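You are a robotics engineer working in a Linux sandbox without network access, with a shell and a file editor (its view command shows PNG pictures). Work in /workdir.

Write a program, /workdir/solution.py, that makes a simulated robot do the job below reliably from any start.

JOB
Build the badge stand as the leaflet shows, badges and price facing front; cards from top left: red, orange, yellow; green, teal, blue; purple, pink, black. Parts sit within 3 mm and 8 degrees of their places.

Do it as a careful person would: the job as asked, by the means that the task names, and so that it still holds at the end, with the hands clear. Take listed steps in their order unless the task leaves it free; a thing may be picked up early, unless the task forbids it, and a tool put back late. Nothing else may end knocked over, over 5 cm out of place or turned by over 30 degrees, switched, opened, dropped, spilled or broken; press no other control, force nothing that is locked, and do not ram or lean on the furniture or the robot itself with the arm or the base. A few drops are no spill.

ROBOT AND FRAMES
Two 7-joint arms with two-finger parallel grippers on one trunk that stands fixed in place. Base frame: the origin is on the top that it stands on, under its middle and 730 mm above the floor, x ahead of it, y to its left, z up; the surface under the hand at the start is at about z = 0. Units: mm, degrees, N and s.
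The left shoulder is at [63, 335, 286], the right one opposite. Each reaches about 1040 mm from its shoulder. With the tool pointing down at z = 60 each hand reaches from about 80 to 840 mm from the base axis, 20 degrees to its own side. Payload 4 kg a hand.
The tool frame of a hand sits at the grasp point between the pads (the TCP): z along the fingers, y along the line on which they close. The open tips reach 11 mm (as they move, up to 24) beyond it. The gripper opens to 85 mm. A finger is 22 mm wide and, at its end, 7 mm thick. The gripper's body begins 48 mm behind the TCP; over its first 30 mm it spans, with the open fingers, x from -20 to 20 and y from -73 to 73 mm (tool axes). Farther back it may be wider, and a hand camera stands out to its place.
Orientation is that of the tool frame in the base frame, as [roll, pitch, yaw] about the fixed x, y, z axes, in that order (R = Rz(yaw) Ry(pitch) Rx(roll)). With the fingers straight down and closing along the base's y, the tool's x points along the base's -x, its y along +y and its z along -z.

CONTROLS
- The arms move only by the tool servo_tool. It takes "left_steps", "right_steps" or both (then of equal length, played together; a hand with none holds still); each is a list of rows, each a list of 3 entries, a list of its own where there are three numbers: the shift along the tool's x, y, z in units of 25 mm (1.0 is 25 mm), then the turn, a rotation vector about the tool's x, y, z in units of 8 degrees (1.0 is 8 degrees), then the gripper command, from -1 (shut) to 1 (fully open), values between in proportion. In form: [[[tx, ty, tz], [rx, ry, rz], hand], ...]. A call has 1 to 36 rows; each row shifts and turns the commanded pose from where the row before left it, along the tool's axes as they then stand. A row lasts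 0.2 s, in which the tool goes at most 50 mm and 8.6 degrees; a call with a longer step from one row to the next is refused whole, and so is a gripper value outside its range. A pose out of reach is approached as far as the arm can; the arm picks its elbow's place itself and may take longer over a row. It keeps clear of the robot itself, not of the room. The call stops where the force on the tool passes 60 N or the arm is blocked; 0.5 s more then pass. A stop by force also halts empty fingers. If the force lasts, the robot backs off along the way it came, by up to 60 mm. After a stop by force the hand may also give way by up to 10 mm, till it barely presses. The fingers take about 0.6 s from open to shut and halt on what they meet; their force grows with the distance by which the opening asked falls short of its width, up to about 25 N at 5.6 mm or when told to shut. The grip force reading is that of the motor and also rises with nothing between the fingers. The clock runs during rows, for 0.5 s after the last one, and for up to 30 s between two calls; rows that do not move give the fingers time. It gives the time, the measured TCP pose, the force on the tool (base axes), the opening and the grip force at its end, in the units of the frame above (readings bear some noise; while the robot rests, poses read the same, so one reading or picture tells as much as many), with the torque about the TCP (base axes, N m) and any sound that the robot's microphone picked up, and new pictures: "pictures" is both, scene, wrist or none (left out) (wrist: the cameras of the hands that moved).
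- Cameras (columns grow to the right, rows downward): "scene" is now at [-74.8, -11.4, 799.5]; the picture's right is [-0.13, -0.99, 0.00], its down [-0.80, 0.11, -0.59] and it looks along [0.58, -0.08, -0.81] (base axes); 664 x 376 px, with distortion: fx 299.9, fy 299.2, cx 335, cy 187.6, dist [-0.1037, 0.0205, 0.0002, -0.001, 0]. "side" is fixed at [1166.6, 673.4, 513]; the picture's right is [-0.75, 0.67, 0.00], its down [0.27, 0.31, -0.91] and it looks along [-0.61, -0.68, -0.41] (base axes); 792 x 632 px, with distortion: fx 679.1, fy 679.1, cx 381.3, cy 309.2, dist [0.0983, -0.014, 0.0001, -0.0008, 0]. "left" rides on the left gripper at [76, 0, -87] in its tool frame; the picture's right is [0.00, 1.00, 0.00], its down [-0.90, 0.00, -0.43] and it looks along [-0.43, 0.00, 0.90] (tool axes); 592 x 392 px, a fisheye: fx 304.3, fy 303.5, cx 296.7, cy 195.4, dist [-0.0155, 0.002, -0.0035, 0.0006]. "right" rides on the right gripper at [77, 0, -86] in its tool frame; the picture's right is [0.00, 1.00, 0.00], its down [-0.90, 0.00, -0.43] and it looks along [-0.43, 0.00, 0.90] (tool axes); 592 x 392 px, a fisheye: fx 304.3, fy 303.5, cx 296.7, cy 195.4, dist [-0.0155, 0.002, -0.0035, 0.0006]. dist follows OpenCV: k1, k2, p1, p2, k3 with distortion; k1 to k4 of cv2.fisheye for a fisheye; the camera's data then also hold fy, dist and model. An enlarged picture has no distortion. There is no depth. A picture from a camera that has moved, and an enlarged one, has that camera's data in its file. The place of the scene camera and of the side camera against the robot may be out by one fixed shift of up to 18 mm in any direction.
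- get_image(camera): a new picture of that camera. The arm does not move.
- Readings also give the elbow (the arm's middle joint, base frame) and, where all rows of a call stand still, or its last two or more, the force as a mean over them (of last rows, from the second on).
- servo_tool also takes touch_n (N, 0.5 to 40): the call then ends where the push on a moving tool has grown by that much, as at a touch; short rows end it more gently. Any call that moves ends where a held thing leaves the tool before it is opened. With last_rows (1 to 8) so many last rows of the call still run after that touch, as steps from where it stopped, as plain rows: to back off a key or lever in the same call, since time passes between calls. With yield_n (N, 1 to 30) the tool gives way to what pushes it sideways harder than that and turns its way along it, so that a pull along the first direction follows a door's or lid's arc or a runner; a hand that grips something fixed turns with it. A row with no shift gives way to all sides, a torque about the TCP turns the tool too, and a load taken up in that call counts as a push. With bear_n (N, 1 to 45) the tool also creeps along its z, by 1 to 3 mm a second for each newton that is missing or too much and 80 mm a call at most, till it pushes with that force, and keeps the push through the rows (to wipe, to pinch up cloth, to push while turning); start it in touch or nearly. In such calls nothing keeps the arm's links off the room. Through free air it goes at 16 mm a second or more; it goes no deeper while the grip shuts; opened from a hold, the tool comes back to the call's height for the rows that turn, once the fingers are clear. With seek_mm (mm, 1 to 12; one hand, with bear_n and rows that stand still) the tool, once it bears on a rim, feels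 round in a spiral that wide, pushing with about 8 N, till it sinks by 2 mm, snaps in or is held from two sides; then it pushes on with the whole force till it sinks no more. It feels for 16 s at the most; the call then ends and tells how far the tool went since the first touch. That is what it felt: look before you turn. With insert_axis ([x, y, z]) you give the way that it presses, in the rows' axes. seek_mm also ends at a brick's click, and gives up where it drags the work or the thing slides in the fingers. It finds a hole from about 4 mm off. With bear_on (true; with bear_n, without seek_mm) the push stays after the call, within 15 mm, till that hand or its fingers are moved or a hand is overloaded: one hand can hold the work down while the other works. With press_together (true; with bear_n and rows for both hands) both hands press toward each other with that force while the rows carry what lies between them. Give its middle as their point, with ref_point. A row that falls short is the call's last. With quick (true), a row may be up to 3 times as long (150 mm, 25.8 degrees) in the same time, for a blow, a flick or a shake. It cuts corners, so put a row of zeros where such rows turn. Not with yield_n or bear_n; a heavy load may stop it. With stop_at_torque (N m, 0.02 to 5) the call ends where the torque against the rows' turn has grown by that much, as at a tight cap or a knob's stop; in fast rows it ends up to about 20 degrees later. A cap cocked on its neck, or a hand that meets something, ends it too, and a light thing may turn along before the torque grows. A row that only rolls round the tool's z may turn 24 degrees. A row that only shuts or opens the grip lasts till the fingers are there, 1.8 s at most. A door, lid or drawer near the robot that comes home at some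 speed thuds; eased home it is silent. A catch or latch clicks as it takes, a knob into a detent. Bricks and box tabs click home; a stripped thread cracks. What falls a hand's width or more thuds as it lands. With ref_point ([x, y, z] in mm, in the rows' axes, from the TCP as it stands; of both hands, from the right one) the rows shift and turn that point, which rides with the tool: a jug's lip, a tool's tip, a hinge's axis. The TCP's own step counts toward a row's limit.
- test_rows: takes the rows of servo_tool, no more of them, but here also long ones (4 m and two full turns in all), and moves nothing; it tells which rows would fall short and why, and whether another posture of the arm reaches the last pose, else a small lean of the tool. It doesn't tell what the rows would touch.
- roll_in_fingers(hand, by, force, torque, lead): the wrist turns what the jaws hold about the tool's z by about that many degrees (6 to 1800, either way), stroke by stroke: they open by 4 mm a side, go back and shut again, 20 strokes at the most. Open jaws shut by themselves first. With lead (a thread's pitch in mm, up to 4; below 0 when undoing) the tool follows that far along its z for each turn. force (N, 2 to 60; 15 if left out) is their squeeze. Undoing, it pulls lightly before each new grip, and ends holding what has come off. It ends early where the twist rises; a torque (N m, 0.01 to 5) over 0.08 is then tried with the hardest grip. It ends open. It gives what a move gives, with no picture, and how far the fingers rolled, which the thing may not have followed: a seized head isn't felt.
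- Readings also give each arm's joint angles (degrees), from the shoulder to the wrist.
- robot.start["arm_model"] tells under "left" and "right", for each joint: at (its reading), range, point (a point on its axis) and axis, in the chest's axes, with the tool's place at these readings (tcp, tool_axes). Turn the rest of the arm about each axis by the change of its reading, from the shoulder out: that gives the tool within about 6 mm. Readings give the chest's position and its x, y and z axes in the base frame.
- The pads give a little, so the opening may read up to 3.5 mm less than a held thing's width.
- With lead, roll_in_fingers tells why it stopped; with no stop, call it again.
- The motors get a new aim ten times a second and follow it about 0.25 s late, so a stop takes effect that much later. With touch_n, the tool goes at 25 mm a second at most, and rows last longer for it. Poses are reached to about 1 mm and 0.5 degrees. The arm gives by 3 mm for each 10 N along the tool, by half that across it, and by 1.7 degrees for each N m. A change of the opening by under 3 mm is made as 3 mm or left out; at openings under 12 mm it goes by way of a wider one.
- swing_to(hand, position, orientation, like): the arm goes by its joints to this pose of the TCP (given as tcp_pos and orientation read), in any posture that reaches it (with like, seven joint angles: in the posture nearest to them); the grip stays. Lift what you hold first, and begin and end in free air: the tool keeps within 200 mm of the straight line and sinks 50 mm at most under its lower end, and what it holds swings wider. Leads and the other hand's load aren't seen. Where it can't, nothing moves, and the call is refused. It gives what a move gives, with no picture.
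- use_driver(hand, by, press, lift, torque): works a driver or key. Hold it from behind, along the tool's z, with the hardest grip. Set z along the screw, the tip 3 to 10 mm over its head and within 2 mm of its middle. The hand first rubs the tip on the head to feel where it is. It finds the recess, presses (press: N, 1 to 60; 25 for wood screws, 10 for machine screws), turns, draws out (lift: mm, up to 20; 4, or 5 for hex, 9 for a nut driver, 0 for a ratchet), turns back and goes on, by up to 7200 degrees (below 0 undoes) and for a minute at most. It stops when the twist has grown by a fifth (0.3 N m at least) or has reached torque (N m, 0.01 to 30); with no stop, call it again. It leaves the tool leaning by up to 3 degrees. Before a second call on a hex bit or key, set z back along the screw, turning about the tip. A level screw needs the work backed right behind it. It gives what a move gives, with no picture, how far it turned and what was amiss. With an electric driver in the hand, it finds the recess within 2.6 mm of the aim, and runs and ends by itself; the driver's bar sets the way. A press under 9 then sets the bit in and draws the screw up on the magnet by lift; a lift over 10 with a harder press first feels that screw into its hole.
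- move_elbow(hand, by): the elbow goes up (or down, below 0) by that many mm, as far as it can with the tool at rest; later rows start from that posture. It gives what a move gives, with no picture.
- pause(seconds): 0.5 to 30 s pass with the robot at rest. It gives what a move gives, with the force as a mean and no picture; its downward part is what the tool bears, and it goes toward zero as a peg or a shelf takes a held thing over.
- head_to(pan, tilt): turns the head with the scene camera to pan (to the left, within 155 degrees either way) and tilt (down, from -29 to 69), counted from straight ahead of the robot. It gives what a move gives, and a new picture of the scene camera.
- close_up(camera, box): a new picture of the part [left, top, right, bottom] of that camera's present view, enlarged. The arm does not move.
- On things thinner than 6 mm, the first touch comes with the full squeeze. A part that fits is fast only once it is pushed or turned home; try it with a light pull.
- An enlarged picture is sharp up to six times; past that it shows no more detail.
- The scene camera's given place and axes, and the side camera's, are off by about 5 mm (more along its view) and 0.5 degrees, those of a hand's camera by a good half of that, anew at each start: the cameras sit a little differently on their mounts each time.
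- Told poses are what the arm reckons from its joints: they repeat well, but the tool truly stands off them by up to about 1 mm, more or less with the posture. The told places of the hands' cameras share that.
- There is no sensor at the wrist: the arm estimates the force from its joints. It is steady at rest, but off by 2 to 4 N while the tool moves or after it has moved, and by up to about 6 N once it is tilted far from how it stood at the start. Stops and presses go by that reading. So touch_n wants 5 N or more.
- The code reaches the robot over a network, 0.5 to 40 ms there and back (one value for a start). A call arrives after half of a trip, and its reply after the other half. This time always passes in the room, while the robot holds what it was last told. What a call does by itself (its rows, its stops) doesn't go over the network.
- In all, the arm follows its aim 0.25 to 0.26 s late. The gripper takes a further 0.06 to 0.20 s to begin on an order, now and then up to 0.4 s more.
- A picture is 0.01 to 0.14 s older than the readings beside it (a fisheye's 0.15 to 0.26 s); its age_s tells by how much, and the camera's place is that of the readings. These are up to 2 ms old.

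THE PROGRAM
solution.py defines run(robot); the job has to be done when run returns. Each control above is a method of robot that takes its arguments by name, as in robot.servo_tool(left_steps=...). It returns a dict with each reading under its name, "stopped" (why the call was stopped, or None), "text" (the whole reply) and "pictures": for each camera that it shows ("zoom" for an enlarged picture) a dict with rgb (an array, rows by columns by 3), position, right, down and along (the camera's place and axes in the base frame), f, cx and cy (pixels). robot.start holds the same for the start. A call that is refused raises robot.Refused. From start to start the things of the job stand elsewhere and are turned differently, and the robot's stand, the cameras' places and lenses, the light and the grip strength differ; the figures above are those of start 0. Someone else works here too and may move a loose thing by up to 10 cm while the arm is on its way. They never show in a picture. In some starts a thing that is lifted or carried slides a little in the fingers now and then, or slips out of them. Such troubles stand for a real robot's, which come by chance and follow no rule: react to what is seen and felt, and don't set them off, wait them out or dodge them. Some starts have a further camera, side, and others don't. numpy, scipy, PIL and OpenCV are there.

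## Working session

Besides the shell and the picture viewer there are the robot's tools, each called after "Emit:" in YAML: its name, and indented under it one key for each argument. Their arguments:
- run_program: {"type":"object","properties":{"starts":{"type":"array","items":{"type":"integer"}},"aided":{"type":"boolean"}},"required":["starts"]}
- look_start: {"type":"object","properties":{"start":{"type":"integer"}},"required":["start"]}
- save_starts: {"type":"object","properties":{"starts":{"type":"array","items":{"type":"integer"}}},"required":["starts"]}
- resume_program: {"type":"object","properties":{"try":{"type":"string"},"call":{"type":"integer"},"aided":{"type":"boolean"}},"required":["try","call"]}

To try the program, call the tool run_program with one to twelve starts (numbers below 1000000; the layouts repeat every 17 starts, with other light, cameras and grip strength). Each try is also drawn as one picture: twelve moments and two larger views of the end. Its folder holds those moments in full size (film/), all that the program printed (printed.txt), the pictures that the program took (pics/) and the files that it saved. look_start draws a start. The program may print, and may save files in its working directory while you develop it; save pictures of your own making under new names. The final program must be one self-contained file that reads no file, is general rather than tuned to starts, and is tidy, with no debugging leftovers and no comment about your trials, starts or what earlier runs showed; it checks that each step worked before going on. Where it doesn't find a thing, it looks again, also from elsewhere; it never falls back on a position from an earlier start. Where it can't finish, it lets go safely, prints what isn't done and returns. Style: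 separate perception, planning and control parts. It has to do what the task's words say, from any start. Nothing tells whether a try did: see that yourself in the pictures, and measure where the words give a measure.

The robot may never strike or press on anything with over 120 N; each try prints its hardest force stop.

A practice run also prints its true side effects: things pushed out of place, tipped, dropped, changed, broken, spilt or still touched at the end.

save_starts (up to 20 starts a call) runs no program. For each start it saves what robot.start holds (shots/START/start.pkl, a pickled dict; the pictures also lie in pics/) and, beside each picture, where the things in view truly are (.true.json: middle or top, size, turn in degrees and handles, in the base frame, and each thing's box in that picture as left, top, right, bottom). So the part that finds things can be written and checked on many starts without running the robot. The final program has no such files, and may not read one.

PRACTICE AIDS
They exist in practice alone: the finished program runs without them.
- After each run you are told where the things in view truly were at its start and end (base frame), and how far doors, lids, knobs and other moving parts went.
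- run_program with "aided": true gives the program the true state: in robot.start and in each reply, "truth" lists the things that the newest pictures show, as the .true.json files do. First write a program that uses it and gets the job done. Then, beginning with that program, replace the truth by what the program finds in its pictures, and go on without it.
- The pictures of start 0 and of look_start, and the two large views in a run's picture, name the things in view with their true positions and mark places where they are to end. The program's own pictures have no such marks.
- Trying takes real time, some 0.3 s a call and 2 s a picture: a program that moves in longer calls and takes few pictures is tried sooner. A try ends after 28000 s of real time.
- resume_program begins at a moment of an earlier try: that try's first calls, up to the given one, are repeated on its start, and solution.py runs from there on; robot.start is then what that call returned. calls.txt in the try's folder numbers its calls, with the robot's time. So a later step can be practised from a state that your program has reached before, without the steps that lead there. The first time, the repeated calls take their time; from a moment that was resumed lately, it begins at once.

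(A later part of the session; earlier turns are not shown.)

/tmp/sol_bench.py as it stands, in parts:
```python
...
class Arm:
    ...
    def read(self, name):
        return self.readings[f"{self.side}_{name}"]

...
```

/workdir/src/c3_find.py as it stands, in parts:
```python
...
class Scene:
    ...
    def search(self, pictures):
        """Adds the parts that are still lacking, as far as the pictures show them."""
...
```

```bash
cd /workdir; cat runs/029_start69/printed.txt | head -70; grep -v "fit[0-9]" runs/029_start69/trace.txt | grep -n "" | awk 'NR>=1' | grep -v "   err\|ELBOW\|inspect" | cut -c1-200 | sed -n 60,200p
```

```text
the plain rail is not where it was; looking for it
the red card was dropped for practice; looking for it
the yellow card was dropped for practice; looking for it
the teal card was dropped for practice; looking for it
the teal card had to be shifted; looking for it
the teal card had to be shifted; looking for it
the teal card had to be shifted; looking for it
the blue card does not seem to sit right; looking for it
the plain rail could not be passed on; looking for it
the plain rail could not be passed on; looking for it
the plain rail could not be passed on; looking for it
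the plain rail could not be passed on; looking for it
the plain rail could not be passed on; looking for it
the plain rail could not be passed on; looking for it
the plain rail could not be passed on; looking for it
the plain rail could not be passed on; looking for it
the purple card could not be passed on; looking for it
the purple card could not be passed on; looking for it
the purple card could not be passed on; looking for it
the purple card could not be passed on; looking for it
the purple card could not be passed on; looking for it
the purple card slipped out of the fingers; looking for it
the purple card is not to be seen
there is no grip for the purple card
the dowel does not seem to sit right; looking for it
the dowel is not to be seen
there is no grip for the right dowel
there is no grip for the right dowel
there is no grip for the right dowel
there is no grip for the right dowel
there is no grip for the right dowel
not done: middle rail, green card, teal card, blue card, purple card, right dowel, header
102:[291 t=676]   wayup True [450.31 -50.78  20.19] y [-0.33  0.    0.94] z [ 0.94 -0.    0.33]
103:[291 t=676]  FOUND red card [450.31 -50.78  20.19] x [0. 1. 0.] z [ 0.94 -0.    0.33] TRUE red badge card [452.0, -51.0, 17.0] yaw 90.0 tilt 71 z [3.0, 32.0]
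104:[291 t=676]  REVIEW
106:[293 t=689]   call left stop: out of reach pos [482.3 400.  328.8] F [-1.5 -1.1 -0.8] w 85.1
108:[305 t=711]   SITS True low rail [-0.1  -0.18  0.28 -0.08 -0.   -0.08]
110:[305 t=711]   SITS True middle rail [-0.01  0.34  0.32  0.04 -0.01  0.01]
112:[305 t=711]   SITS True top rail [-0.14 -0.28  0.09 -0.    0.02 -0.07]
113:[305 t=711]  REVIEWED True
114:[305 t=711]  RESCUE
115:[305 t=711]  pick right [417.27 -50.63   8.66] tool [ 0.   18.45 39.94] lean 4 w 56 open 71.0
116:[316 t=743]   clasp True 56 56.0 17.2
117:[317 t=749]   held w 56.0 f 17.4 J [ 41.  28.   5.  96.  -0.  53. -36.]
118:[321 t=758]    plausible 2 (64, 0.84, [522.0, -261.0, 199.0]) (52, 0.72, [522.0, -261.0, 199.0]) (11, 0.66, [522.0, -261.0, 199.0]) 64/0.84 9/0.64 52/0.72 11/0.66
119:[321 t=758]   wayup True [ 522.4  -261.3   198.77] y [-0.25 -0.92  0.3 ] z [ 0.93 -0.14  0.34]
120:[321 t=758]   shown [ 0.93 -0.14  0.34] hold [-0.36 -0.1  -0.2   0.05  0.4   0.1 ]
122:[330 t=782]   HANDED True left [20.56 -0.   85.06] [-0.34  0.   -0.94] w 1.7 F [-0.3  0.1 -1.4]
125:[341 t=809]   pressed 0 True [ -0.37   0.26 -10.64   0.11   0.07   0.11] F [-1.4 -0.7  0.7]
127:[346 t=813] DONE red card [-0.15  0.21  0.63  0.35  0.03 -0.14] TRUE red badge card [520.0, -47.0, 148.0] yaw 90.0 tilt 6 z [113.0, 183.0]
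128:[346 t=813] SEAT orange card
129:[346 t=813]  pick left [658.94 219.41   9.16] tool [ 0.    0.   82.76] lean 0 w 1.5 open 16.5
130:[353 t=827]   held w 1.7 f 19.8 J [ 21.  51.  22.  65. -19.  67. -88.]
133:[362 t=843]   pressed 0 True [ -0.85  -0.17 -10.66   0.06   0.02   0.09] F [-0.8 -0.4  1.5]
135:[367 t=847] DONE orange card [-1.33  0.53  1.01  0.73 -0.06  0.05] TRUE orange badge card [520.0, 14.0, 148.0] yaw 90.0 tilt 6 z [113.0, 183.0]
136:[367 t=847] SEAT yellow card
137:[367 t=847]  pick left [459.49 319.91   9.63] tool [ 0.    0.   82.76] lean 0 w 1.5 open 16.5
138:[374 t=862]   held w 1.7 f 20.6 J [ 20.  28.  26. 112. -18.  43. -74.]
139:[375 t=865]  DROP yellow card [499.3   75.7  230.51]
140:[376 t=867]   text: heard: thud
141:[376 t=867]  LOOKING for yellow card [498.27  75.88 195.53] lost376
142:[393 t=914]    plausible 7 -10/0.39 -15/0.23 -56/0.26 -11/0.26 -69/0.23 -66/0.25 -12/0.15 -12/0.23
143:[393 t=914]    plausible 7 (169, 0.9, [446.0, 76.0, 20.0]) (169, 0.89, [446.0, 76.0, 20.0]) (167, 0.9, [446.0, 76.0, 21.0]) 169/0.90 9/0.52 167/0.90 5/0.51 8/0.52 169/0.89 -47/0.38 -19/0.45 7/0.51
145:[396 t=953]   call left stop: out of reach pos [480.1 399.  330. ] F [ 0.9 -1.7  0.4] w 85.1
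146:[409 t=987]    plausible 5 (153, 0.93, [446.0, 77.0, 19.0]) (139, 0.88, [446.0, 77.0, 19.0]) (18, 0.54, [446.0, 77.0, 19.0]) 153/0.93 18/0.54 139/0.88 15/0.56
147:[409 t=987]   wayup True [445.79  76.51  19.24] y [-0.32  0.    0.95] z [ 0.95 -0.01  0.32]
148:[409 t=987]  FOUND yellow card [445.79  76.51  19.24] x [0.01 1.   0.  ] z [ 0.95 -0.01  0.32] TRUE yellow badge card [447.0, 77.0, 16.0] yaw 90.0 tilt 72 z [2.0, 31.0]
149:[409 t=987]  REVIEW
151:[425 t=1031]   SITS True low rail [-0.14 -0.42  0.19 -0.85 -0.03 -0.08]
153:[425 t=1031]   SITS True middle rail [ 0.    0.34  0.17  0.03 -0.01  0.01]
155:[425 t=1031]   SITS True red card [-0.16  0.11  0.36  0.01 -0.04 -0.1 ]
157:[425 t=1031]   SITS True orange card [-0.61  0.03  0.42 -0.09 -0.08 -0.05]
158:[425 t=1031]  REVIEWED True
159:[425 t=1031]  RESCUE
160:[425 t=1031]  pick left [412.59  76.74   8.16] tool [ 0.   18.45 62.94] lean 3 w 56 open 71.0
161:[433 t=1060]   clasp True 56 56.0 2.2
162:[434 t=1063]   held w 56.0 f 2.2 J [ 33.  35.   0.  99.   2.  43. -34.]
163:[436 t=1074]   NOREACH right 1
164:[443 t=1099]    plausible 2 (69, 0.87, [526.0, -149.0, 198.0]) (58, 0.77, [526.0, -149.0, 198.0]) (15, 0.69, [526.0, -149.0, 198.0]) 69/0.87 14/0.68 58/0.77 15/0.69
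165:[443 t=1099]   wayup True [ 526.05 -148.95  197.98] y [0.15 0.86 0.48] z [-0.58 -0.32  0.75]
166:[443 t=1099]   shown [-0.58 -0.32  0.75] hold [-0.19  1.07 -0.19  0.55  0.27  0.83]
168:[445 t=1109]   call left stop: out of reach pos [ 512.9 -142.5  228.4] F [-1.6 -0.5 -1.7] w 56.0
170:[454 t=1128]   HANDED True right [-15.     0.    82.76] [ 0.  0. -1.] w 1.7 F [ 2.2 -2.1  0.3]
173:[463 t=1150]   call left stop: out of reach pos [443.5 162.1 186.3] F [ 0.3 -0.3  1.1] w 85.1
175:[466 t=1158]   pressed 0 True [  0.44  -0.44 -10.58  -0.01   0.05   0.08] F [ 0.6 -0.8  4.2]
177:[471 t=1163] DONE yellow card [-0.18  0.14  0.37 -0.07  0.01  0.28] TRUE yellow badge card [520.0, 77.0, 148.0] yaw 90.0 tilt 6 z [113.0, 183.0]
178:[471 t=1163] SEAT green card
179:[471 t=1163]  pick left [609.25 219.85   9.93] tool [ 0.    0.   82.76] lean 0 w 1.5 open 16.5
180:[478 t=1176]   held w 1.7 f 20.1 J [ 34.  49.  43.  79. -35.  66. -76.]
182:[479 t=1178]   call left stop: out of reach pos [609.3 220.3 114. ] F [-0.1 -0.6 -0.7] w 1.7
185:[488 t=1193]   pressed 0 True [ -0.17   0.45 -10.7   -0.02  -0.05  -0.07] F [-0.3 -0.5 -0.3]
187:[493 t=1197] DONE green card [-0.41  0.24 -0.23  0.26 -0.12  0.03] TRUE green badge card [565.0, -48.0, 118.0] yaw 90.0 tilt 6 z [83.0, 153.0]
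188:[493 t=1197] SEAT teal card
189:[493 t=1197]  pick left [508.73 219.84   9.54] tool [ 0.    0.   82.76] lean 0 w 1.5 open 16.5
190:[500 t=1212]   held w 1.7 f 20.5 J [ 28.  34.  21. 100. -16.  49. -90.]
191:[501 t=1217]  DROP teal card [537.59  17.32 160.05]
192:[502 t=1219]   text: heard: thud
193:[502 t=1219]  LOOKING for teal card [536.55  17.45 125.07] lost502
194:[519 t=1262]    plausible 7 1/0.41 20/0.57 12/0.43 24/0.64 7/0.40 4/0.38 18/0.57 10/0.52
195:[519 t=1262]    plausible 7 (94, 0.81, [540.0, 17.0, 65.0]) (92, 0.79, [540.0, 18.0, 67.0]) (81, 0.77, [540.0, 18.0, 66.0]) 55/0.61 94/0.81 81/0.77 40/0.57 53/0.74 38/0.59 32/0.53 53/0.65 30/0.53 
196:[530 t=1320]    plausible 5 (96, 0.8, [540.0, 18.0, 64.0]) (94, 0.84, [540.0, 18.0, 64.0]) (87, 0.81, [540.0, 18.0, 64.0]) 94/0.84 43/0.60 96/0.80 56/0.63 28/0.54 87/0.81 87/0.81 59/0.68
197:[530 t=1320]   wayup True [540.36  17.97  64.45] y [-0.99  0.    0.12] z [-0.12  0.   -0.99]
198:[530 t=1320]  FOUND teal card [540.36  17.97  64.45] x [-0. -1.  0.] z [-0.12  0.   -0.99] TRUE teal badge card [543.0, 18.0, 64.0] yaw 90.0 tilt 7 z [28.0, 99.0]
199:[530 t=1320]  REVIEW
201:[546 t=1371]   SITS True low rail [-0.17 -0.08  0.13  0.08 -0.04 -0.11]
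203:[546 t=1371]   SITS True red card [-0.31 -0.24  0.62 -0.07  0.17  0.1 ]
205:[546 t=1371]   SITS True orange card [-0.72 -0.17  0.61 -0.06  0.03  0.03]
207:[546 t=1371]   SITS True yellow card [ 0.17  0.01  0.6   0.08  0.02 -0.13]
209:[546 t=1371]   SITS True green card [-0.52 -0.   -0.19 -0.22  0.06  0.13]
210:[546 t=1371]  REVIEWED True
211:[546 t=1371]  RESCUE
212:[546 t=1371]  SHOVE teal card
213:[551 t=1423]   call left stop: stopped in row 26 (left hand): the force on the tool changed pos [544.4  21.3 123.1] F [ 0.1 -1.5  1.6] w 0.0
214:[553 t=1428] TROUBLE in rescue Mislaid the teal card had to be shifted
215:[553 t=1428]  LOOKING for teal card [545.31  58.27  99.21] lost553
216:[569 t=1471]    plausible 7 (98, 0.81, [541.0, 15.0, 65.0]) 7/0.41 98/0.81 7/0.47 1/0.37 9/0.47 6/0.39 -7/0.34 2/0.39
218:[577 t=1503]   call left stop: out of reach pos [550.5  31.5 223.8] F [ 0.7 -1.4 -0.3] w 84.8
219:[581 t=1509]    plausible 5 (96, 0.8, [541.0, 14.0, 64.0]) (95, 0.85, [541.0, 14.0, 64.0]) (59, 0.64, [541.0, 14.0, 64.0]) 96/0.80 59/0.64 95/0.85 46/0.61
220:[581 t=1509]   wayup True [541.45  14.22  64.27] y [-0.99 -0.04  0.13] z [-0.12 -0.01 -0.99]
221:[581 t=1509]  FOUND teal card [541.45  14.22  64.27] x [ 0.04 -1.    0.  ] z [-0.12 -0.01 -0.99] TRUE teal badge card [544.0, 14.0, 64.0] yaw 93.0 tilt 7 z [28.0, 99.0]
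222:[581 t=1509]  REVIEW
224:[597 t=1559]   SITS True low rail [-0.19 -0.35  0.08 -0.7   0.03 -0.11]
226:[597 t=1559]   SITS True red card [-0.25 -0.01  0.43 -0.41  0.03 -0.01]
228:[597 t=1559]   SITS True orange card [-0.69 -0.29  0.49 -0.74 -0.02 -0.04]
230:[597 t=1559]   SITS True yellow card [ 0.05 -0.3   0.49 -0.82 -0.08 -0.03]
232:[597 t=1559]   SITS True green card [-0.41  0.08  0.06 -0.06 -0.17  0.09]
233:[597 t=1559]  REVIEWED True
234:[597 t=1559]  RESCUE
235:[597 t=1559]  SHOVE teal card
237:[600 t=1594]   call left stop: out of reach pos [480.7 400.5 329.7] F [-0.5 -1.3  0. ] w 0.0
238:[604 t=1610] TROUBLE in rescue Mislaid the teal card had to be shifted
239:[604 t=1610]  LOOKING for teal card [547.64 -25.06  98.99] lost604
241:[609 t=1624]   call left stop: out of reach pos [520.5 -65.4 353.9] F [ 1.   0.2 -1.8] w 85.1
242:[621 t=1657]    plausible 7 -6/0.37 6/0.46 -3/0.33 0/0.00 -10/0.31 -11/0.29 0/0.00 0/0.00
243:[621 t=1657]    plausible 7 (94, 0.8, [539.0, 0.0, 64.0]) (93, 0.81, [539.0, 0.0, 64.0]) (66, 0.81, [539.0, 0.0, 61.0]) 93/0.81 21/0.48 35/0.53 94/0.80 66/0.81 22/0.54 18/0.54 -15/0.47 28/0.50 -3/
245:[623 t=1696]   call left stop: out of reach pos [480.7 399.8 331.3] F [-2.1 -0.3  0.2] w 85.1
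246:[633 t=1716]    plausible 5 (110, 0.84, [540.0, 0.0, 63.0]) (108, 0.87, [540.0, 0.0, 63.0]) (57, 0.6, [540.0, 0.0, 63.0]) 110/0.84 57/0.60 108/0.87 43/0.58
247:[633 t=1716]   wayup True [540.14   0.33  63.35] y [-0.97  0.04  0.22] z [-0.22  0.01 -0.98]
248:[633 t=1716]  FOUND teal card [540.14   0.33  63.35] x [-0.04 -1.    0.  ] z [-0.22  0.01 -0.98] TRUE teal badge card [543.0, 0.0, 63.0] yaw 88.0 tilt 13 z [28.0, 98.0]
249:[633 t=1716]  REVIEW
251:[649 t=1763]   SITS True low rail [-0.19 -0.24  0.17 -0.54  0.02 -0.08]
253:[649 t=1763]   SITS True red card [-0.2   0.02  0.5  -0.35 -0.02 -0.06]
255:[649 t=1763]   SITS True orange card [-0.67 -0.24  0.54 -0.66 -0.06 -0.01]
257:[649 t=1763]   SITS True yellow card [ 0.04 -0.27  0.5  -0.75 -0.07 -0.04]
259:[649 t=1763]   SITS True green card [-0.49  0.1  -0.06 -0.09 -0.1   0.07]
260:[649 t=1763]  REVIEWED True
261:[649 t=1763]  RESCUE
262:[649 t=1763]  SHOVE teal card
263:[653 t=1814]   call left stop: stopped in row 26 (left hand): the force on the tool changed pos [543.8  10.5 122.2] F [ 0.6  0.9 -0.3] w 0.0
264:[655 t=1822] TROUBLE in rescue Mislaid the teal card had to be shifted
265:[655 t=1822]  LOOKING for teal card [656.43   9.57  97.49] lost655
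266:[670 t=1856]    plausible 7 (49, 0.77, [540.0, 0.0, 64.0]) -24/0.31 49/0.77 -13/0.24 -4/0.32 -21/0.26 -13/0.26 -15/0.24 -14/0.26
268:[672 t=1870]   call left stop: out of reach pos [480.2 400.5 330.1] F [ 0.3 -1.1 -0.3] w 85.1
269:[682 t=1891]    plausible 5 (104, 0.83, [539.0, 0.0, 64.0]) (102, 0.87, [539.0, 0.0, 64.0]) (47, 0.57, [539.0, 0.0, 64.0]) 104/0.83 47/0.57 102/0.87 40/0.58
270:[682 t=1891]   wayup True [539.15   0.3   63.55] y [-0.98  0.    0.2 ] z [-0.2  -0.   -0.98]
271:[682 t=1891]  FOUND teal card [539.15   0.3   63.55] x [-0. -1.  0.] z [-0.2  -0.   -0.98] TRUE teal badge card [542.0, 0.0, 63.0] yaw 90.0 tilt 11 z [28.0, 98.0]
272:[682 t=1891]  REVIEW
274:[697 t=1938]   SITS True low rail [-0.18 -0.1   0.09  0.12 -0.07 -0.09]
276:[697 t=1938]   SITS True red card [-0.14 -0.09  0.65 -0.08 -0.16 -0.07]
278:[697 t=1938]   SITS True orange card [-0.58 -0.29  0.59 -0.32 -0.15 -0.14]
280:[697 t=1938]   SITS True yellow card [ 0.13 -0.25  0.67 -0.25 -0.02 -0.09]
282:[697 t=1938]   SITS False green card [-0.49  0.1  -0.06 -0.09 -0.1   0.07]
283:[697 t=1938]  LOOKING for green card [559.47 -47.96  83.11] lost697
285:[712 t=1985]   call right stop: out of reach pos [ 480.4 -400.   330.2] F [0.8 1.1 1. ] w 84.8
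286:[716 t=1991]    plausible 7 -19/0.34 -19/0.34 -19/0.34 1/0.39 -30/0.26 -34/0.24 -3/0.39 -3/0.42
287:[716 t=1991]    plausible 7 (124, 0.86, [594.0, -46.0, 102.0]) (117, 0.84, [594.0, -46.0, 102.0]) (106, 0.63, [603.0, -46.0, 107.0]) -31/0.44 108/0.71 39/0.47 106/0.63 89/0.53 40/0.47 56/0.51 117/
289:[717 t=2022]   call left stop: out of reach pos [479.8 399.6 330.7] F [-0.7 -2.2 -0.9] w 85.1
290:[729 t=2051]    plausible 5 (113, 0.8, [594.0, -46.0, 102.0]) (104, 0.74, [594.0, -46.0, 102.0]) 104/0.74 -19/0.47 113/0.80 -13/0.48
291:[729 t=2051]   wayup True [593.78 -46.25 102.08] y [-0.33 -0.    0.94] z [0.94 0.   0.33]
292:[729 t=2051]  FOUND green card [593.78 -46.25 102.08] x [-0.  1.  0.] z [0.94 0.   0.33] TRUE green badge card [595.0, -46.0, 100.0] yaw 90.0 tilt 71 z [85.0, 114.0]
293:[729 t=2051]  REVIEWED False
294:[729 t=2051] DONE teal card None 
295:[729 t=2051] SEAT blue card
```

```bash
cd /workdir; grep -v "fit[0-9]" runs/029_start69/trace.txt | grep -n "" | grep -v "ELBOW\|inspect\|out of reach" | cut -c1-210 | awk -F: '$1>=295 && $1<=375'; ls runs/029_start69 | grep -v "^f[0-9]\|pkl"; python3 -c "
import json
" 
```

```text
295:[729 t=2051] SEAT blue card
296:[729 t=2051]  pick left [508.76 319.99   9.41] tool [ 0.    0.   82.76] lean 0 w 1.5 open 16.5
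299:[736 t=2065]   held w 1.7 f 20.7 J [ 17.  33.  24. 103. -17.  48. -75.]
300:[739 t=2069]    err True 2 [-1.45 -3.38 12.5  -0.31 -0.15 -0.05]
301:[744 t=2076]    err True 3 [ 1.44 -0.14  6.99  0.42 -0.38 -0.27]
302:[749 t=2081]    err True 3 [ 1.18 -0.02  7.03  0.38  0.1   0.34]
303:[754 t=2087]    err True 3 [0.56 0.79 6.32 0.88 0.13 0.21]
304:[759 t=2094]    err True 3 [-6.42  1.5   4.77 -0.44  3.9   1.23]
305:[761 t=2099]   pressed 0 True [ -1.11   2.13 -13.2    0.53   0.02   0.06] F [-4.2  0.3  2.9]
306:[766 t=2104]    err False 2 [ -0.   0. -11.   4.  -0.  -0.]
307:[766 t=2104]   SITS False blue card [0. 0. 0. 0. 0. 0.]
308:[766 t=2104] TROUBLE in install Mislaid the blue card does not seem to sit right
309:[766 t=2104]  LOOKING for blue card [558.45  76.63  82.54] lost766
310:[783 t=2148]    plausible 7 -23/0.39 -5/0.33 -23/0.39 -10/0.32 -37/0.33 -53/0.26 -10/0.29 -10/0.30
311:[783 t=2148]    plausible 7 (119, 0.86, [585.0, 76.0, 90.0]) (118, 0.86, [585.0, 76.0, 90.0]) (117, 0.86, [585.0, 76.0, 90.0]) 118/0.86 1/0.47 -3/0.45 -15/0.30 -47/0.33 82/0.60 119/0.86 -21/0.41 32/0.51 -13
312:[797 t=2215]    plausible 5 (133, 0.87, [585.0, 76.0, 91.0]) (131, 0.87, [585.0, 76.0, 90.0]) (11, 0.53, [585.0, 76.0, 91.0]) 131/0.87 11/0.53 133/0.87 9/0.52
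313:[797 t=2215]   wayup True [584.61  75.77  90.58] y [0.78 0.02 0.63] z [-0.63  0.05  0.77]
314:[797 t=2215]  FOUND blue card [584.61  75.77  90.58] x [-0.02 -1.    0.05] z [-0.63  0.05  0.77] TRUE blue badge card [583.0, 76.0, 89.0] yaw 89.0 tilt 141 z [58.0, 119.0]
315:[797 t=2215]  REVIEW
318:[811 t=2248]    err True 6 [ -0.2   -0.19 -10.9    0.04  -0.01  -0.09]
319:[811 t=2248]   SITS True low rail [-0.2  -0.19  0.1   0.04 -0.01 -0.09]
320:[811 t=2248]    err True 6 [-0.07 -4.07 -7.85  0.13  1.69  2.27]
321:[811 t=2248]   SITS False middle rail [-0.07 -4.07  3.15  0.13  1.69  2.27]
322:[811 t=2248]  LOOKING for plain rail [563.7   14.59  75.2 ] lost811
325:[830 t=2298]    plausible 7 (220, 0.73, [564.0, 15.0, 87.0]) (203, 0.7, [563.0, 15.0, 86.0]) (203, 0.7, [563.0, 15.0, 86.0]) 220/0.73 203/0.70 203/0.70
326:[842 t=2334]    plausible 5 (246, 0.72, [564.0, 15.0, 86.0]) (140, 0.66, [564.0, 15.0, 86.0]) (117, 0.59, [564.0, 15.0, 86.0]) 246/0.72 117/0.59 140/0.66 111/0.57
327:[842 t=2334]   wayup True [564.06  14.8   85.92] y [-1.   -0.04  0.  ] z [-0.    0.03  1.  ]
328:[842 t=2334]  FOUND plain rail [564.06  14.8   85.92] x [-0.04  1.   -0.03] z [-0.    0.03  1.  ] TRUE plain rail [565.0, 15.0, 86.0] yaw 92.0 tilt 2 z [71.0, 101.0]
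329:[842 t=2334]    err True 6 [ -0.21  -0.36 -10.53   3.5    0.    -0.14]
330:[842 t=2334]   SITS True red card [-0.21 -0.33  0.49 -0.5  -0.   -0.14]
331:[842 t=2334]    err True 6 [ -0.66  -0.69 -10.57   3.23  -0.07   0.16]
332:[842 t=2334]   SITS True orange card [-0.66 -0.66  0.48 -0.77 -0.07  0.16]
333:[842 t=2334]    err True 6 [  0.23  -0.42 -10.49   3.4   -0.1    0.03]
334:[842 t=2334]   SITS True yellow card [ 0.23 -0.38  0.54 -0.6  -0.1   0.03]
335:[842 t=2334]  REVIEWED False
336:[842 t=2334] DONE blue card None 
337:[842 t=2334] SEAT middle rail
338:[842 t=2334]  RESCUE
339:[842 t=2334]  pick right [564.07  14.47  74.93] tool [-117.25    0.     30.59] lean 13 w 22.0 open 37.0
340:[854 t=2390]   held w 22.4 f 26.1 J [ 28.  37.  19.  84. -28.  61. -86.]
341:[854 t=2390]  SETDOWN
342:[857 t=2404]   call right stop: stopped in row 7 (right hand): the force on the tool changed pos [ 461.1 -270.    40.8] F [-0.3 -0.1  2.1] w 22.1
343:[857 t=2404]   text: heard: thud
344:[860 t=2408] TROUBLE in rescue Mislaid the plain rail could not be passed on
345:[860 t=2408]  LOOKING for plain rail [ 456.33 -153.53    6.85] lost860
348:[878 t=2452]    plausible 7 (278, 0.62, [455.0, -153.0, 21.0]) 278/0.62 -61/0.26 -53/0.27
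349:[878 t=2452]    plausible 7 (186, 0.61, [455.0, -154.0, 21.0]) (179, 0.6, [455.0, -154.0, 22.0]) (177, 0.59, [455.0, -153.0, 24.0]) 179/0.60 177/0.59 171/0.58 33/0.44 174/0.59 62/0.46 28/0.43 74/0.49 128/0.
352:[892 t=2527]    plausible 5 (429, 0.81, [455.0, -153.0, 20.0]) (253, 0.67, [455.0, -153.0, 20.0]) (216, 0.64, [455.0, -153.0, 20.0]) 429/0.81 216/0.64 253/0.67 205/0.62
353:[892 t=2527]   wayup True [ 455.31 -153.43   19.78] y [-1.   -0.04 -0.  ] z [-0. -0.  1.]
354:[892 t=2527]  FOUND plain rail [ 455.31 -153.43   19.78] x [-0.04  1.    0.  ] z [-0. -0.  1.] TRUE plain rail [456.0, -153.0, 20.0] yaw 93.0 tilt 0 z [9.0, 31.0]
355:[892 t=2527]  REVIEW
356:[907 t=2569]    err True 6 [  0.32  -0.44 -10.95  -0.03  -0.01  -0.03]
357:[907 t=2569]   SITS True low rail [ 0.32 -0.44  0.05 -0.03 -0.01 -0.03]
358:[907 t=2569]    err True 6 [  0.24  -0.11 -10.44   4.54  -0.11  -0.21]
359:[907 t=2569]   SITS True red card [ 0.24 -0.07  0.57  0.54 -0.12 -0.21]
360:[907 t=2569]    err True 6 [ -0.25  -0.12 -10.47   4.44  -0.14  -0.05]
361:[907 t=2569]   SITS True orange card [-0.25 -0.09  0.54  0.44 -0.15 -0.05]
362:[907 t=2569]    err True 6 [  0.5   -0.18 -10.46   4.35   0.01   0.09]
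363:[907 t=2569]   SITS True yellow card [ 0.5  -0.15  0.55  0.35  0.01  0.09]
364:[907 t=2569]  REVIEWED True
365:[907 t=2569]  RESCUE
366:[907 t=2569]  pick right [ 455.33 -153.42    8.78] tool [-0.    0.   27.28] lean 0 w 22.0 open 37.0
367:[920 t=2624]   held w 22.1 f 26.7 J [ 37.  37.  19. 108. -19.  38. -94.]
368:[920 t=2624]  SETDOWN
369:[922 t=2632]   call right stop: stopped in row 5 (right hand): the force on the tool changed pos [ 610.4 -210.7   36.9] F [-0.3  0.9  3.3] w 22.1
370:[925 t=2636] TROUBLE in rescue Mislaid the plain rail could not be passed on
371:[925 t=2636]  LOOKING for plain rail [ 609.79 -211.02    9.78] lost925
372:[941 t=2674]    plausible 7 (301, 0.63, [609.0, -211.0, 21.0]) 301/0.63 -61/0.33 -68/0.20
373:[941 t=2674]    plausible 7 (214, 0.64, [609.0, -211.0, 21.0]) (174, 0.58, [608.0, -211.0, 20.0]) (156, 0.56, [608.0, -211.0, 20.0]) 68/0.44 7/0.41 -51/0.35 -64/0.34 88/0.49 156/0.56 -27/0.37 -97/0.31 -41/0
calls.txt
film
film.png
pics
printed.txt
solution.py
trace.txt
```

```bash
cd /workdir; for d in runs/0{1,2}*; do [ -f $d/trace.txt ] || continue; grep -a -A400 "slipped out" $d/trace.txt >/dev/null && python3 - "$d" <<'E'
import sys,re
d=sys.argv[1];L=open(d+'/trace.txt',errors='ignore').read().splitlines()
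P=open(d+'/printed.txt').read().splitlines()
n=sum('slipped out' in l for l in P)
if n: print(d,n,[l for l in P if 'slipped' in l][:4], P[-1][:50])
E
done 2>/dev/null | cut -c1-260; for d in runs/0{1,2}*; do [ -f $d/printed.txt ] && echo "$d $(grep -c 'slipped out' $d/printed.txt)"; done | awk '{s+=$2;n++} END{print s,n}'
```

```text
runs/013_start0 1 ['the drilled rail slipped out of the fingers; looking for it'] the drilled rail is not to be seen
runs/013_start12 2 ['the drilled rail slipped out of the fingers; looking for it', 'the blue card slipped out of the fingers; looking for it'] the right arm finds no way
runs/013_start14 1 ['the cheek slipped out of the fingers; looking for it'] the cheek is not to be seen
runs/013_start16 1 ['the red card slipped out of the fingers; looking for it'] the red card is not to be seen
runs/013_start4 1 ['the cheek slipped out of the fingers; looking for it'] the cheek is not to be seen
runs/013_start8 2 ['the red card slipped out of the fingers; looking for it', 'the green card slipped out of the fingers; looking for it'] the right arm finds no way
runs/014_start19 1 ['the cheek slipped out of the fingers; looking for it'] the cheek is not to be seen
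runs/014_start21 1 ['the plain rail slipped out of the fingers; looking for it'] the drilled rail does not seem to sit right; looki
runs/014_start23 1 ['the plain rail slipped out of the fingers; looking for it'] the middle rail could not be built in
runs/015_start27 1 ['the cheek slipped out of the fingers; looking for it'] the cheek is not to be seen
runs/015_start29 2 ['the plain rail slipped out of the fingers; looking for it', 'the purple card slipped out of the fingers; looking for it'] the price slate could not be built in
runs/015_start33 1 ['the blue card slipped out of the fingers; looking for it'] the blue card slipped out of the fingers; looking 
runs/016_start40 1 ['the cheek slipped out of the fingers; looking for it'] the cheek is not to be seen
runs/016_start42 4 ['the drilled rail slipped out of the fingers; looking for it', 'the yellow card slipped out of the fingers; looking for it', 'the teal card slipped out of the fingers; looking for it', 'the blue card slipped out of the fingers; looking for 
runs/017_start51 1 ['the plain rail slipped out of the fingers; looking for it'] not done: price slate
runs/017_start52 1 ['the yellow card slipped out of the fingers; looking for it'] not done: right dowel, header
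runs/018_start51 1 ['the price slate slipped out of the fingers; looking for it'] seated
runs/022_start56 2 ['the black card slipped out of the fingers; looking for it', 'the price slate slipped out of the fingers; looking for it'] the stand is built
runs/022_start60 3 ['the red card slipped out of the fingers; looking for it', 'the orange card slipped out of the fingers; looking for it', 'the pink card slipped out of the fingers; looking for it'] not done: purple card
runs/022_start61 2 ['the teal card slipped out of the fingers; looking for it', 'the header slipped out of the fingers; looking for it'] not done: teal card
runs/029_start65 2 ['the cheek slipped out of the fingers; looking for it', 'the plain rail slipped out of the fingers; looking for it'] the stand is built
runs/029_start66 1 ['the red card slipped out of the fingers; looking for it'] the stand is built
runs/029_start68 2 ['the plain rail slipped out of the fingers; looking for it', 'the plain rail slipped out of the fingers; looking for it'] not done: orange card, blue card
runs/029_start69 1 ['the purple card slipped out of the fingers; looking for it'] not done: middle rail, green card, teal card, blue
36 96
```

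```bash
cd /workdir; cat runs/029_start66/printed.txt; grep -v "fit[0-9]" runs/029_start66/trace.txt | grep -v "ELBOW\|inspect\|out of reach\|   err" | cut -c1-210 | sed -n 10,110p
```

```text
the plain rail is in the fingers' way; looking for it
the plain rail is in the fingers' way; looking for it
the plain rail is in the fingers' way; looking for it
the plain rail is in the fingers' way; looking for it
the red card slipped out of the fingers; looking for it
there is no grip for the red card
there is no grip for the red card
there is no grip for the red card
the header is not where it was; looking for it
the stand is built
[69 t=194] DONE left cheek [-0.14 -0.12  0.13 -0.18  0.05  0.12] TRUE stepped cheek [610.0, -83.0, 66.0] yaw 180.0 tilt 0 z [18.0, 113.0]
[69 t=194] SEAT right cheek
[69 t=194]  pick left [774.74 124.31   9.39] tool [-45.62   0.    88.71] lean 20 w 6 open 21.0
[76 t=209]   held w 6.1 f 30.2 J [  5.  73.   4.  16. -23.  89. -94.]
[86 t=230]   call left stop: stopped in row 8 (left hand): the force on the tool changed  pos [563.4 111.6 119.4] F [-0.1 -1.   0.1] w 6.1
[88 t=240]   pressed 0 True [  0.45   0.47 -10.61  -0.02  -0.26  -0.04] F [-0.6 -0.6 -0.7]
[93 t=244] DONE right cheek [ 0.33  0.52 -0.12 -0.12 -0.07 -0.01] TRUE stepped cheek [611.0, 113.0, 66.0] yaw -180.0 tilt 0 z [18.0, 113.0]
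[93 t=244] SEAT low rail
[93 t=244]  pick right [ 624.75 -268.03    9.25] tool [ 0.    0.   28.28] lean 1 w 22.0 open 37.0
[108 t=279]   held w 22.0 f 30.7 J [ 8. 49.  1. 78.  0. 53. -7.]
[122 t=297]   pressed 0 True [  0.44  -0.33 -10.68   0.25  -0.14  -0.13] F [-0.5  0.2  2.4]
[129 t=301] DONE low rail [-0.14 -0.03 -0.19  0.46 -0.03 -0.03] TRUE plain rail [656.0, 15.0, 53.0] yaw -90.0 tilt 0 z [42.0, 64.0]
[129 t=301] SEAT middle rail
[129 t=301]  pick right [ 709.66 -366.22   -0.06] tool [-66.     0.    28.28] lean 2 w 22.0 open 37.0
[139 t=332]   call right stop: stopped in row 8 (right hand): the force on the tool changed pos [ 776.2 -368.4   34.1] F [ 0.6 -0.2  1.6] w 37.1
[141 t=336] TROUBLE in pick Mislaid the plain rail is in the fingers' way
[141 t=336]  LOOKING for plain rail [ 709.44 -366.54    0.08] lost141
[158 t=385]    plausible 7 (464, 0.76, [710.0, -367.0, 11.0]) (462, 0.75, [709.0, -367.0, 11.0]) 464/0.76 462/0.75 -20/0.32
[169 t=413]    plausible 5 (444, 0.85, [709.0, -367.0, 11.0]) (221, 0.55, [710.0, -367.0, 10.0]) (196, 0.64, [709.0, -367.0, 11.0]) 444/0.85 197/0.64 221/0.55 196/0.64
[169 t=413]   wayup True [ 709.34 -366.86   10.79] y [-0. -1. -0.] z [-0. -0.  1.]
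[169 t=413]  FOUND plain rail [ 709.34 -366.86   10.79] x [-1.  0. -0.] z [-0. -0.  1.] TRUE plain rail [710.0, -366.0, 11.0] yaw 0.0 tilt 0 z [0.0, 22.0]
[169 t=413]  pick right [ 709.38 -366.86   -0.21] tool [-66.     0.    28.28] lean 0 w 22.0 open 37.0
[180 t=447]   call right stop: stopped in row 8 (right hand): the force on the tool changed pos [ 775.5 -368.5   34.8] F [0.6 1.2 0.9] w 36.7
[182 t=450] TROUBLE in pick Mislaid the plain rail is in the fingers' way
[182 t=450]  LOOKING for plain rail [ 709.08 -367.     -0.22] lost182
[199 t=499]    plausible 7 (433, 0.73, [709.0, -367.0, 11.0]) (432, 0.73, [709.0, -367.0, 11.0]) 433/0.73 432/0.73 -7/0.37
[210 t=527]    plausible 5 (441, 0.85, [709.0, -367.0, 11.0]) (222, 0.57, [709.0, -367.0, 11.0]) (200, 0.64, [709.0, -367.0, 12.0]) 441/0.85 200/0.64 222/0.57 194/0.64
[210 t=527]   wayup True [ 709.32 -366.88   10.88] y [-0.   -1.   -0.01] z [-0.   -0.01  1.  ]
[210 t=527]  FOUND plain rail [ 709.32 -366.88   10.88] x [-1.  0. -0.] z [-0.   -0.01  1.  ] TRUE plain rail [710.0, -366.0, 11.0] yaw 0.0 tilt 0 z [0.0, 22.0]
[210 t=527]  pick right [ 709.35 -366.8    -0.12] tool [-66.     0.    28.28] lean 0 w 22.0 open 37.0
[221 t=560]   call right stop: stopped in row 8 (right hand): the force on the tool changed pos [ 775.6 -368.6   34.7] F [1.1 1.3 2.2] w 37.1
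[223 t=563] TROUBLE in pick Mislaid the plain rail is in the fingers' way
[223 t=563]  LOOKING for plain rail [ 709.23 -366.82    0.02] lost223
[237 t=591]    plausible 7 (492, 0.76, [709.0, -367.0, 11.0]) (491, 0.76, [709.0, -367.0, 11.0]) 492/0.76 491/0.76 -23/0.31
[248 t=621]    plausible 5 (441, 0.85, [709.0, -367.0, 11.0]) (226, 0.58, [709.0, -367.0, 11.0]) (203, 0.64, [709.0, -367.0, 11.0]) 441/0.85 203/0.64 226/0.58 196/0.64
[248 t=621]   wayup True [ 709.48 -366.96   10.91] y [-0. -1. -0.] z [-0. -0.  1.]
[248 t=621]  FOUND plain rail [ 709.48 -366.96   10.91] x [-1.  0. -0.] z [-0. -0.  1.] TRUE plain rail [710.0, -366.0, 11.0] yaw 0.0 tilt 0 z [0.0, 22.0]
[248 t=621]  pick right [ 709.52 -366.95   -0.09] tool [-66.     0.    28.28] lean 0 w 22.0 open 37.0
[257 t=646]   call right stop: stopped in row 8 (right hand): the force on the tool changed pos [ 775.5 -368.4   35. ] F [1.6 0.4 1.1] w 37.4
[259 t=649] TROUBLE in pick Mislaid the plain rail is in the fingers' way
[259 t=649]  LOOKING for plain rail [ 709.3  -366.97   -0.1 ] lost259
[276 t=698]    plausible 7 (445, 0.74, [709.0, -367.0, 11.0]) (445, 0.74, [709.0, -367.0, 11.0]) 445/0.74 445/0.74 -21/0.32
[287 t=726]    plausible 5 (445, 0.85, [709.0, -367.0, 11.0]) (225, 0.58, [709.0, -367.0, 11.0]) (198, 0.64, [709.0, -367.0, 11.0]) 445/0.85 198/0.64 225/0.58 197/0.64
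[287 t=726]   wayup True [ 709.4  -366.87   10.83] y [-0. -1. -0.] z [-0. -0.  1.]
[287 t=726]  FOUND plain rail [ 709.4  -366.87   10.83] x [-1.  0. -0.] z [-0. -0.  1.] TRUE plain rail [710.0, -366.0, 11.0] yaw 0.0 tilt 0 z [0.0, 22.0]
[287 t=726]  pick right [ 709.44 -366.84   -0.17] tool [-66.     0.    28.28] lean 0 w 22.0 open 37.0
[304 t=780]   held w 22.0 f 30.8 J [ -3.  76.  -0.   3.  -1. 101.   3.]
[320 t=804]   pressed 0 True [  0.32   0.04 -10.71  -0.11   0.05  -0.15] F [ 1.5 -0.5  0.4]
[327 t=808] DONE middle rail [-0.04 -0.59 -0.   -0.36  0.08 -0.17] TRUE plain rail [610.0, 15.0, 83.0] yaw -90.0 tilt 0 z [72.0, 94.0]
[327 t=808] SEAT top rail
[327 t=808]  pick right [ 624.82 -212.96    9.38] tool [ 0.    0.   28.28] lean 1 w 22.0 open 37.0
[338 t=827]   held w 22.0 f 30.5 J [ 10.  51.  -4.  76.   5.  54. -16.]
[352 t=845]   pressed 0 True [  0.51   0.31 -11.08  -0.08  -0.06   0.11] F [1.  0.8 1. ]
[359 t=849] DONE top rail [ 0.12 -0.01 -0.46  0.64 -0.09  0.09] TRUE drilled rail [565.0, 15.0, 113.0] yaw -90.0 tilt 0 z [102.0, 124.0]
[359 t=849] SEAT red card
[359 t=849]  pick left [610.24 219.49   9.77] tool [ 0.    0.   82.76] lean 0 w 1.5 open 16.5
[366 t=864]   held w 1.4 f 23.9 J [ 26.  46.  28.  78. -23.  62. -84.]
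[367 t=867] TROUBLE in reach Mislaid the red card slipped out of the fingers
[367 t=867]  LOOKING for red card [604.57 202.18 162.84] lost367
[383 t=905]    plausible 7 -23/0.23 -32/0.25 0/0.00 -32/0.25 0/0.00 0/0.00 -42/0.21 -43/0.21
[383 t=905]    plausible 7 (169, 0.91, [624.0, 186.0, 22.0]) (168, 0.91, [624.0, 186.0, 22.0]) (165, 0.9, [624.0, 186.0, 23.0]) 5/0.54 169/0.91 168/0.91 4/0.54 -49/0.40 -7/0.49 165/0.90 7/0.54 -7/0.49 -50/0.40 
[400 t=981]    plausible 5 (122, 0.83, [624.0, 186.0, 21.0]) (116, 0.79, [624.0, 186.0, 22.0]) 122/0.83 -22/0.46 116/0.79 -15/0.48
[400 t=981]   wayup True [623.94 185.63  21.42] y [ 0.11 -0.39  0.91] z [0.96 0.28 0.  ]
[400 t=981]  FOUND red card [623.94 185.63  21.42] x [-0.26  0.88  0.41] z [0.96 0.28 0.  ] TRUE red badge card [624.0, 187.0, 19.0] yaw 106.0 tilt 90 z [5.0, 34.0]
[400 t=981]  RESCUE
[400 t=981]  SHOVE red card
[400 t=981] TROUBLE in rescue Trouble there is no grip for the red card
[400 t=981] TROUBLE in fill Trouble there is no grip for the red card
[402 t=1021] SEAT orange card
[402 t=1021]  pick left [710.26 219.2   10.07] tool [ 0.    0.   82.76] lean 0 w 1.5 open 16.5
[410 t=1036]   held w 1.4 f 24.0 J [ 20.  60.  30.  48. -26.  77. -88.]
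[419 t=1050]   pressed 0 True [ -0.21  -0.06 -10.53  -0.16  -0.22   0.06] F [-1.6  0.9  1.5]
[424 t=1054] DONE orange card [-0.37  0.1   0.36 -0.45 -0.17 -0.26] TRUE orange badge card [570.0, 15.0, 148.0] yaw 90.0 tilt 6 z [113.0, 183.0]
[424 t=1054] SEAT yellow card
[424 t=1054]  pick left [510.03 319.59   8.85] tool [ 0.    0.   82.76] lean 0 w 1.5 open 16.5
[431 t=1069]   held w 1.4 f 23.9 J [ 23.  35.  32. 103. -23.  49. -70.]
[440 t=1083]   pressed 0 True [  0.01  -0.19 -10.55  -0.16   0.05   0.08] F [-2.5 -0.6  1. ]
[445 t=1087] DONE yellow card [ 0.02  0.31  0.42  0.33  0.01 -0.14] TRUE yellow badge card [570.0, 77.0, 148.0] yaw 90.0 tilt 6 z [113.0, 183.0]
[445 t=1087] SEAT red card
[445 t=1087]  RESCUE
[445 t=1087]  SHOVE red card
[445 t=1087] TROUBLE in rescue Trouble there is no grip for the red card
[445 t=1087] TROUBLE in fill Trouble there is no grip for the red card
[447 t=1124] SEAT red card
[447 t=1124]  RESCUE
[447 t=1124]  SHOVE red card
[447 t=1124] TROUBLE in rescue Trouble there is no grip for the red card
[447 t=1124] TROUBLE in fill Trouble there is no grip for the red card
[447 t=1124] SEAT green card
[447 t=1124]  pick left [659.88 219.26   9.55] tool [ 0.    0.   82.76] lean 0 w 1.5 open 16.5
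[455 t=1168]   held w 1.4 f 23.7 J [ 17.  50.  14.  65. -12.  66. -93.]
[464 t=1182]   pressed 0 True [  0.47  -0.09 -10.35   0.05  -0.03  -0.09] F [-2.8  0.1  2.1]
[469 t=1186] DONE green card [ 0.88  0.08  0.35 -0.09  0.02 -0.05] TRUE green badge card [615.0, -46.0, 118.0] yaw 90.0 tilt 6 z [83.0, 153.0]
[469 t=1186] SEAT teal card
[469 t=1186]  pick left [560.12 219.44   9.35] tool [ 0.    0.   82.76] lean 0 w 1.5 open 16.5
[476 t=1201]   held w 1.4 f 24.0 J [ 22.  39.  15.  89. -12.  54. -92.]
[485 t=1217]   pressed 0 True [ -0.56   0.29 -10.32   0.18   0.05   0.15] F [-1.2 -0.2  2.3]
[490 t=1221] DONE teal card [-0.41  0.18  0.25  0.21 -0.01  0.05] TRUE teal badge card [616.0, 14.0, 118.0] yaw 90.0 tilt 6 z [83.0, 153.0]
[490 t=1221] SEAT blue card
[490 t=1221]  pick left [560.22 319.46   9.31] tool [ 0.    0.   82.76] lean 0 w 1.5 open 16.5
[496 t=1232]   held w 1.4 f 24.6 J [ 11.  38.  16.  92. -12.  52. -81.]
```

```bash
cd /workdir; python3 - <<'E'
import glob,re
for d in sorted(glob.glob('runs/0[12]*')):
    try: L=open(d+'/trace.txt',errors='ignore').read().splitlines()
    except: continue
    last=-9
    for i,l in enumerate(L):
        if 'slipped out' in l and i>last+3:
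            last=i
            pk=next((x for x in L[i::-1] if ' pick ' in x or 'HANDED' in x),'')
            lk=next((x for x in L[i:i+8] if 'LOOKING' in x),'')
            fd=next((x for x in L[i:i+200] if 'FOUND' in x or 'not to be seen' in x),'')
            m=re.search(r'\[([-\d\. ]+)\]',pk[pk.find('pick'):]) if 'pick' in pk else None
            print(d[5:],'|',re.sub(r'.*Mislaid the ','',l)[:14],'| from',m and m.group(1).split(),'| lost',re.findall(r'\[[-\d\. ]+\]',lk)[:1],'| true',re.findall(r'TRUE.*',fd)[:1])
E
```

```text
013_start0 | drilled rail s | from ['574.59', '-211.27', '8.61'] | lost ['[ 561.61 -164.76    9.  ]'] | true ['TRUE dowel post [725.0, 325.0, 61.0] yaw 90.0 tilt 0 z [9.0, 113.0]']
013_start12 | drilled rail s | from ['575.32', '-211.92', '8.46'] | lost ['[ 569.98 -197.85    9.  ]'] | true ['TRUE drilled rail [575.0, -213.0, 20.0] yaw -180.0 tilt 0 z [9.0, 31.0]']
013_start12 | blue card slip | from None | lost ['[509.46 319.93   9.  ]'] | true ['TRUE blue badge card [514.0, 321.0, 44.0] yaw 90.0 tilt 4 z [9.0, 79.0]']
013_start14 | cheek slipped  | from ['675.91', '-45.34', '9.22'] | lost ['[627.82  -2.02   9.  ]'] | true []
013_start16 | red card slipp | from ['559.68', '220.35', '9.08'] | lost ['[537.3   79.04   9.  ]'] | true []
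013_start4 | cheek slipped  | from ['724.89', '-45.29', '9.21'] | lost ['[699.2  -17.71   9.  ]'] | true []
013_start8 | red card slipp | from ['559.09', '220.32', '9.66'] | lost ['[559.39 218.94   9.  ]'] | true ['TRUE red badge card [564.0, 220.0, 44.0] yaw 90.0 tilt 4 z [9.0, 79.0]']
013_start8 | green card sli | from ['609.4', '220.34', '9.84'] | lost ['[610.39 219.75   9.  ]'] | true ['TRUE green badge card [614.0, 220.0, 44.0] yaw 90.0 tilt 4 z [9.0, 79.0]']
014_start19 | cheek slipped  | from ['724.64', '-43.42', '9.09'] | lost ['[682.71 -67.48   9.  ]'] | true []
014_start21 | plain rail sli | from None | lost ['[ 574.7 -156.     9. ]'] | true ['TRUE plain rail [575.0, -156.0, 20.0] yaw -180.0 tilt 0 z [9.0, 31.0]']
014_start23 | plain rail sli | from ['575.33', '-266.51', '9.15'] | lost ['[ 582.36 -196.84    9.  ]'] | true ['TRUE plain rail [570.0, -264.0, 20.0] yaw 174.0 tilt 90 z [9.0, 31.0]']
015_start27 | cheek slipped  | from ['724.75', '125.53', '9.59'] | lost ['[587.67  30.65   9.  ]'] | true []
015_start29 | plain rail sli | from ['575.42', '-267.07', '9.86'] | lost ['[ 576.04 -267.55    9.  ]'] | true ['TRUE plain rail [575.0, -271.0, 20.0] yaw -180.0 tilt 0 z [9.0, 31.0]']
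015_start29 | purple card sl | from ['459.48', '219.39', '8.33'] | lost ['[606.89 -47.06   9.  ]'] | true ['TRUE purple badge card [612.0, -48.0, 88.0] yaw 90.0 tilt 6 z [53.0, 123.0]']
015_start33 | blue card slip | from ['509.96', '318.46', '9.07'] | lost ['[511.   319.47   9.  ]'] | true ['TRUE blue badge card [514.0, 320.0, 44.0] yaw 90.0 tilt 4 z [9.0, 79.0]']
016_start40 | cheek slipped  | from ['724.67', '125.27', '9.49'] | lost ['[689.46 106.85   9.  ]'] | true []
016_start42 | drilled rail s | from ['574.76', '-213.08', '8.21'] | lost ['[ 575.1 -213.4    9. ]'] | true ['TRUE drilled rail [575.0, -216.0, 20.0] yaw -180.0 tilt 0 z [9.0, 31.0]']
016_start42 | yellow card sl | from None | lost ['[460.54 318.65   9.  ]'] | true ['TRUE yellow badge card [463.0, 320.0, 44.0] yaw 90.0 tilt 1 z [9.0, 79.0]']
016_start42 | teal card slip | from None | lost ['[509.36 218.86   9.  ]'] | true ['TRUE teal badge card [514.0, 220.0, 44.0] yaw 90.0 tilt 2 z [9.0, 79.0]']
016_start42 | blue card slip | from ['509.68', '318.68', '9.47'] | lost ['[529.19 225.26   9.  ]'] | true []
017_start51 | plain rail sli | from ['575.5', '-156.17', '9.55'] | lost ['[ 575.4  -156.76   46.86]'] | true ['TRUE plain rail [575.0, -156.0, 20.0] yaw -180.0 tilt 0 z [9.0, 31.0]']
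017_start52 | yellow card sl | from None | lost ['[460.39 318.84  22.84]'] | true ['TRUE yellow badge card [463.0, 320.0, 44.0] yaw 90.0 tilt 2 z [9.0, 79.0]']
018_start51 | price slate sl | from ['523.83', '-274.66', '10.29'] | lost ['[584.81 -60.39 275.24]'] | true ['TRUE price slate [704.0, 105.0, 22.0] yaw -39.0 tilt 101 z [9.0, 34.0]']
022_start56 | black card sli | from None | lost ['[624.52 258.31  28.84]'] | true ['TRUE price slate [661.0, 320.0, 25.0] yaw 90.0 tilt 4 z [9.0, 41.0]']
022_start56 | price slate sl | from ['658.52', '318.84', '8.9'] | lost ['[651.26 184.1   81.06]'] | true ['TRUE price slate [654.0, 187.0, 34.0] yaw 89.0 tilt 17 z [8.0, 60.0]']
022_start60 | red card slipp | from ['560.2', '219.24', '9.55'] | lost ['[560.04 219.52  44.85]'] | true ['TRUE red badge card [564.0, 221.0, 44.0] yaw 90.0 tilt 4 z [9.0, 79.0]']
022_start60 | orange card sl | from ['660.08', '219.2', '9.73'] | lost ['[660.33 219.35  86.18]'] | true ['TRUE orange badge card [664.0, 219.0, 44.0] yaw 90.0 tilt 4 z [9.0, 79.0]']
022_start60 | pink card slip | from ['559.87', '317.48', '9.06'] | lost ['[560.1  316.37  44.25]'] | true ['TRUE price slate [660.0, 320.0, 25.0] yaw 90.0 tilt 0 z [9.0, 41.0]']
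022_start61 | teal card slip | from ['555.79', '70.81', '117.63'] | lost ['[511.01  53.22 281.69]'] | true ['TRUE teal badge card [524.0, 12.0, 32.0] yaw -2.0 tilt 90 z [29.0, 35.0]']
022_start61 | header slipped | from ['575.29', '-322.96', '10.81'] | lost ['[ 574.64 -323.67  195.36]'] | true ['TRUE header sign [579.0, -326.0, 30.0] yaw -180.0 tilt 0 z [9.0, 51.0]']
029_start65 | cheek slipped  | from ['674.97', '-42.93', '9.32'] | lost ['[670.32 -39.03  61.05]'] | true ['TRUE stepped cheek [675.0, -33.0, 57.0] yaw 90.0 tilt 0 z [9.0, 104.0]']
029_start65 | plain rail sli | from ['568.07', '-152.88', '9.12'] | lost ['[ 567.48 -153.73  105.04]'] | true ['TRUE plain rail [571.0, -150.0, 20.0] yaw -177.0 tilt 0 z [9.0, 31.0]']
029_start66 | red card slipp | from ['610.24', '219.49', '9.77'] | lost ['[604.57 202.18 162.84]'] | true ['TRUE red badge card [624.0, 187.0, 19.0] yaw 106.0 tilt 90 z [5.0, 34.0]']
029_start68 | plain rail sli | from ['575.66', '-156.97', '9.51'] | lost ['[ 575.98 -157.69   90.02]'] | true ['TRUE plain rail [576.0, -157.0, 20.0] yaw 180.0 tilt 0 z [9.0, 31.0]']
029_start68 | plain rail sli | from ['576.39', '-158.08', '8.95'] | lost ['[ 576.23 -158.07  132.39]'] | true ['TRUE plain rail [576.0, -157.0, 20.0] yaw -180.0 tilt 0 z [9.0, 31.0]']
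029_start69 | purple card sl | from ['697.21', '-114.25', '14.66'] | lost ['[ 698.59 -114.07   13.24]'] | true []
```

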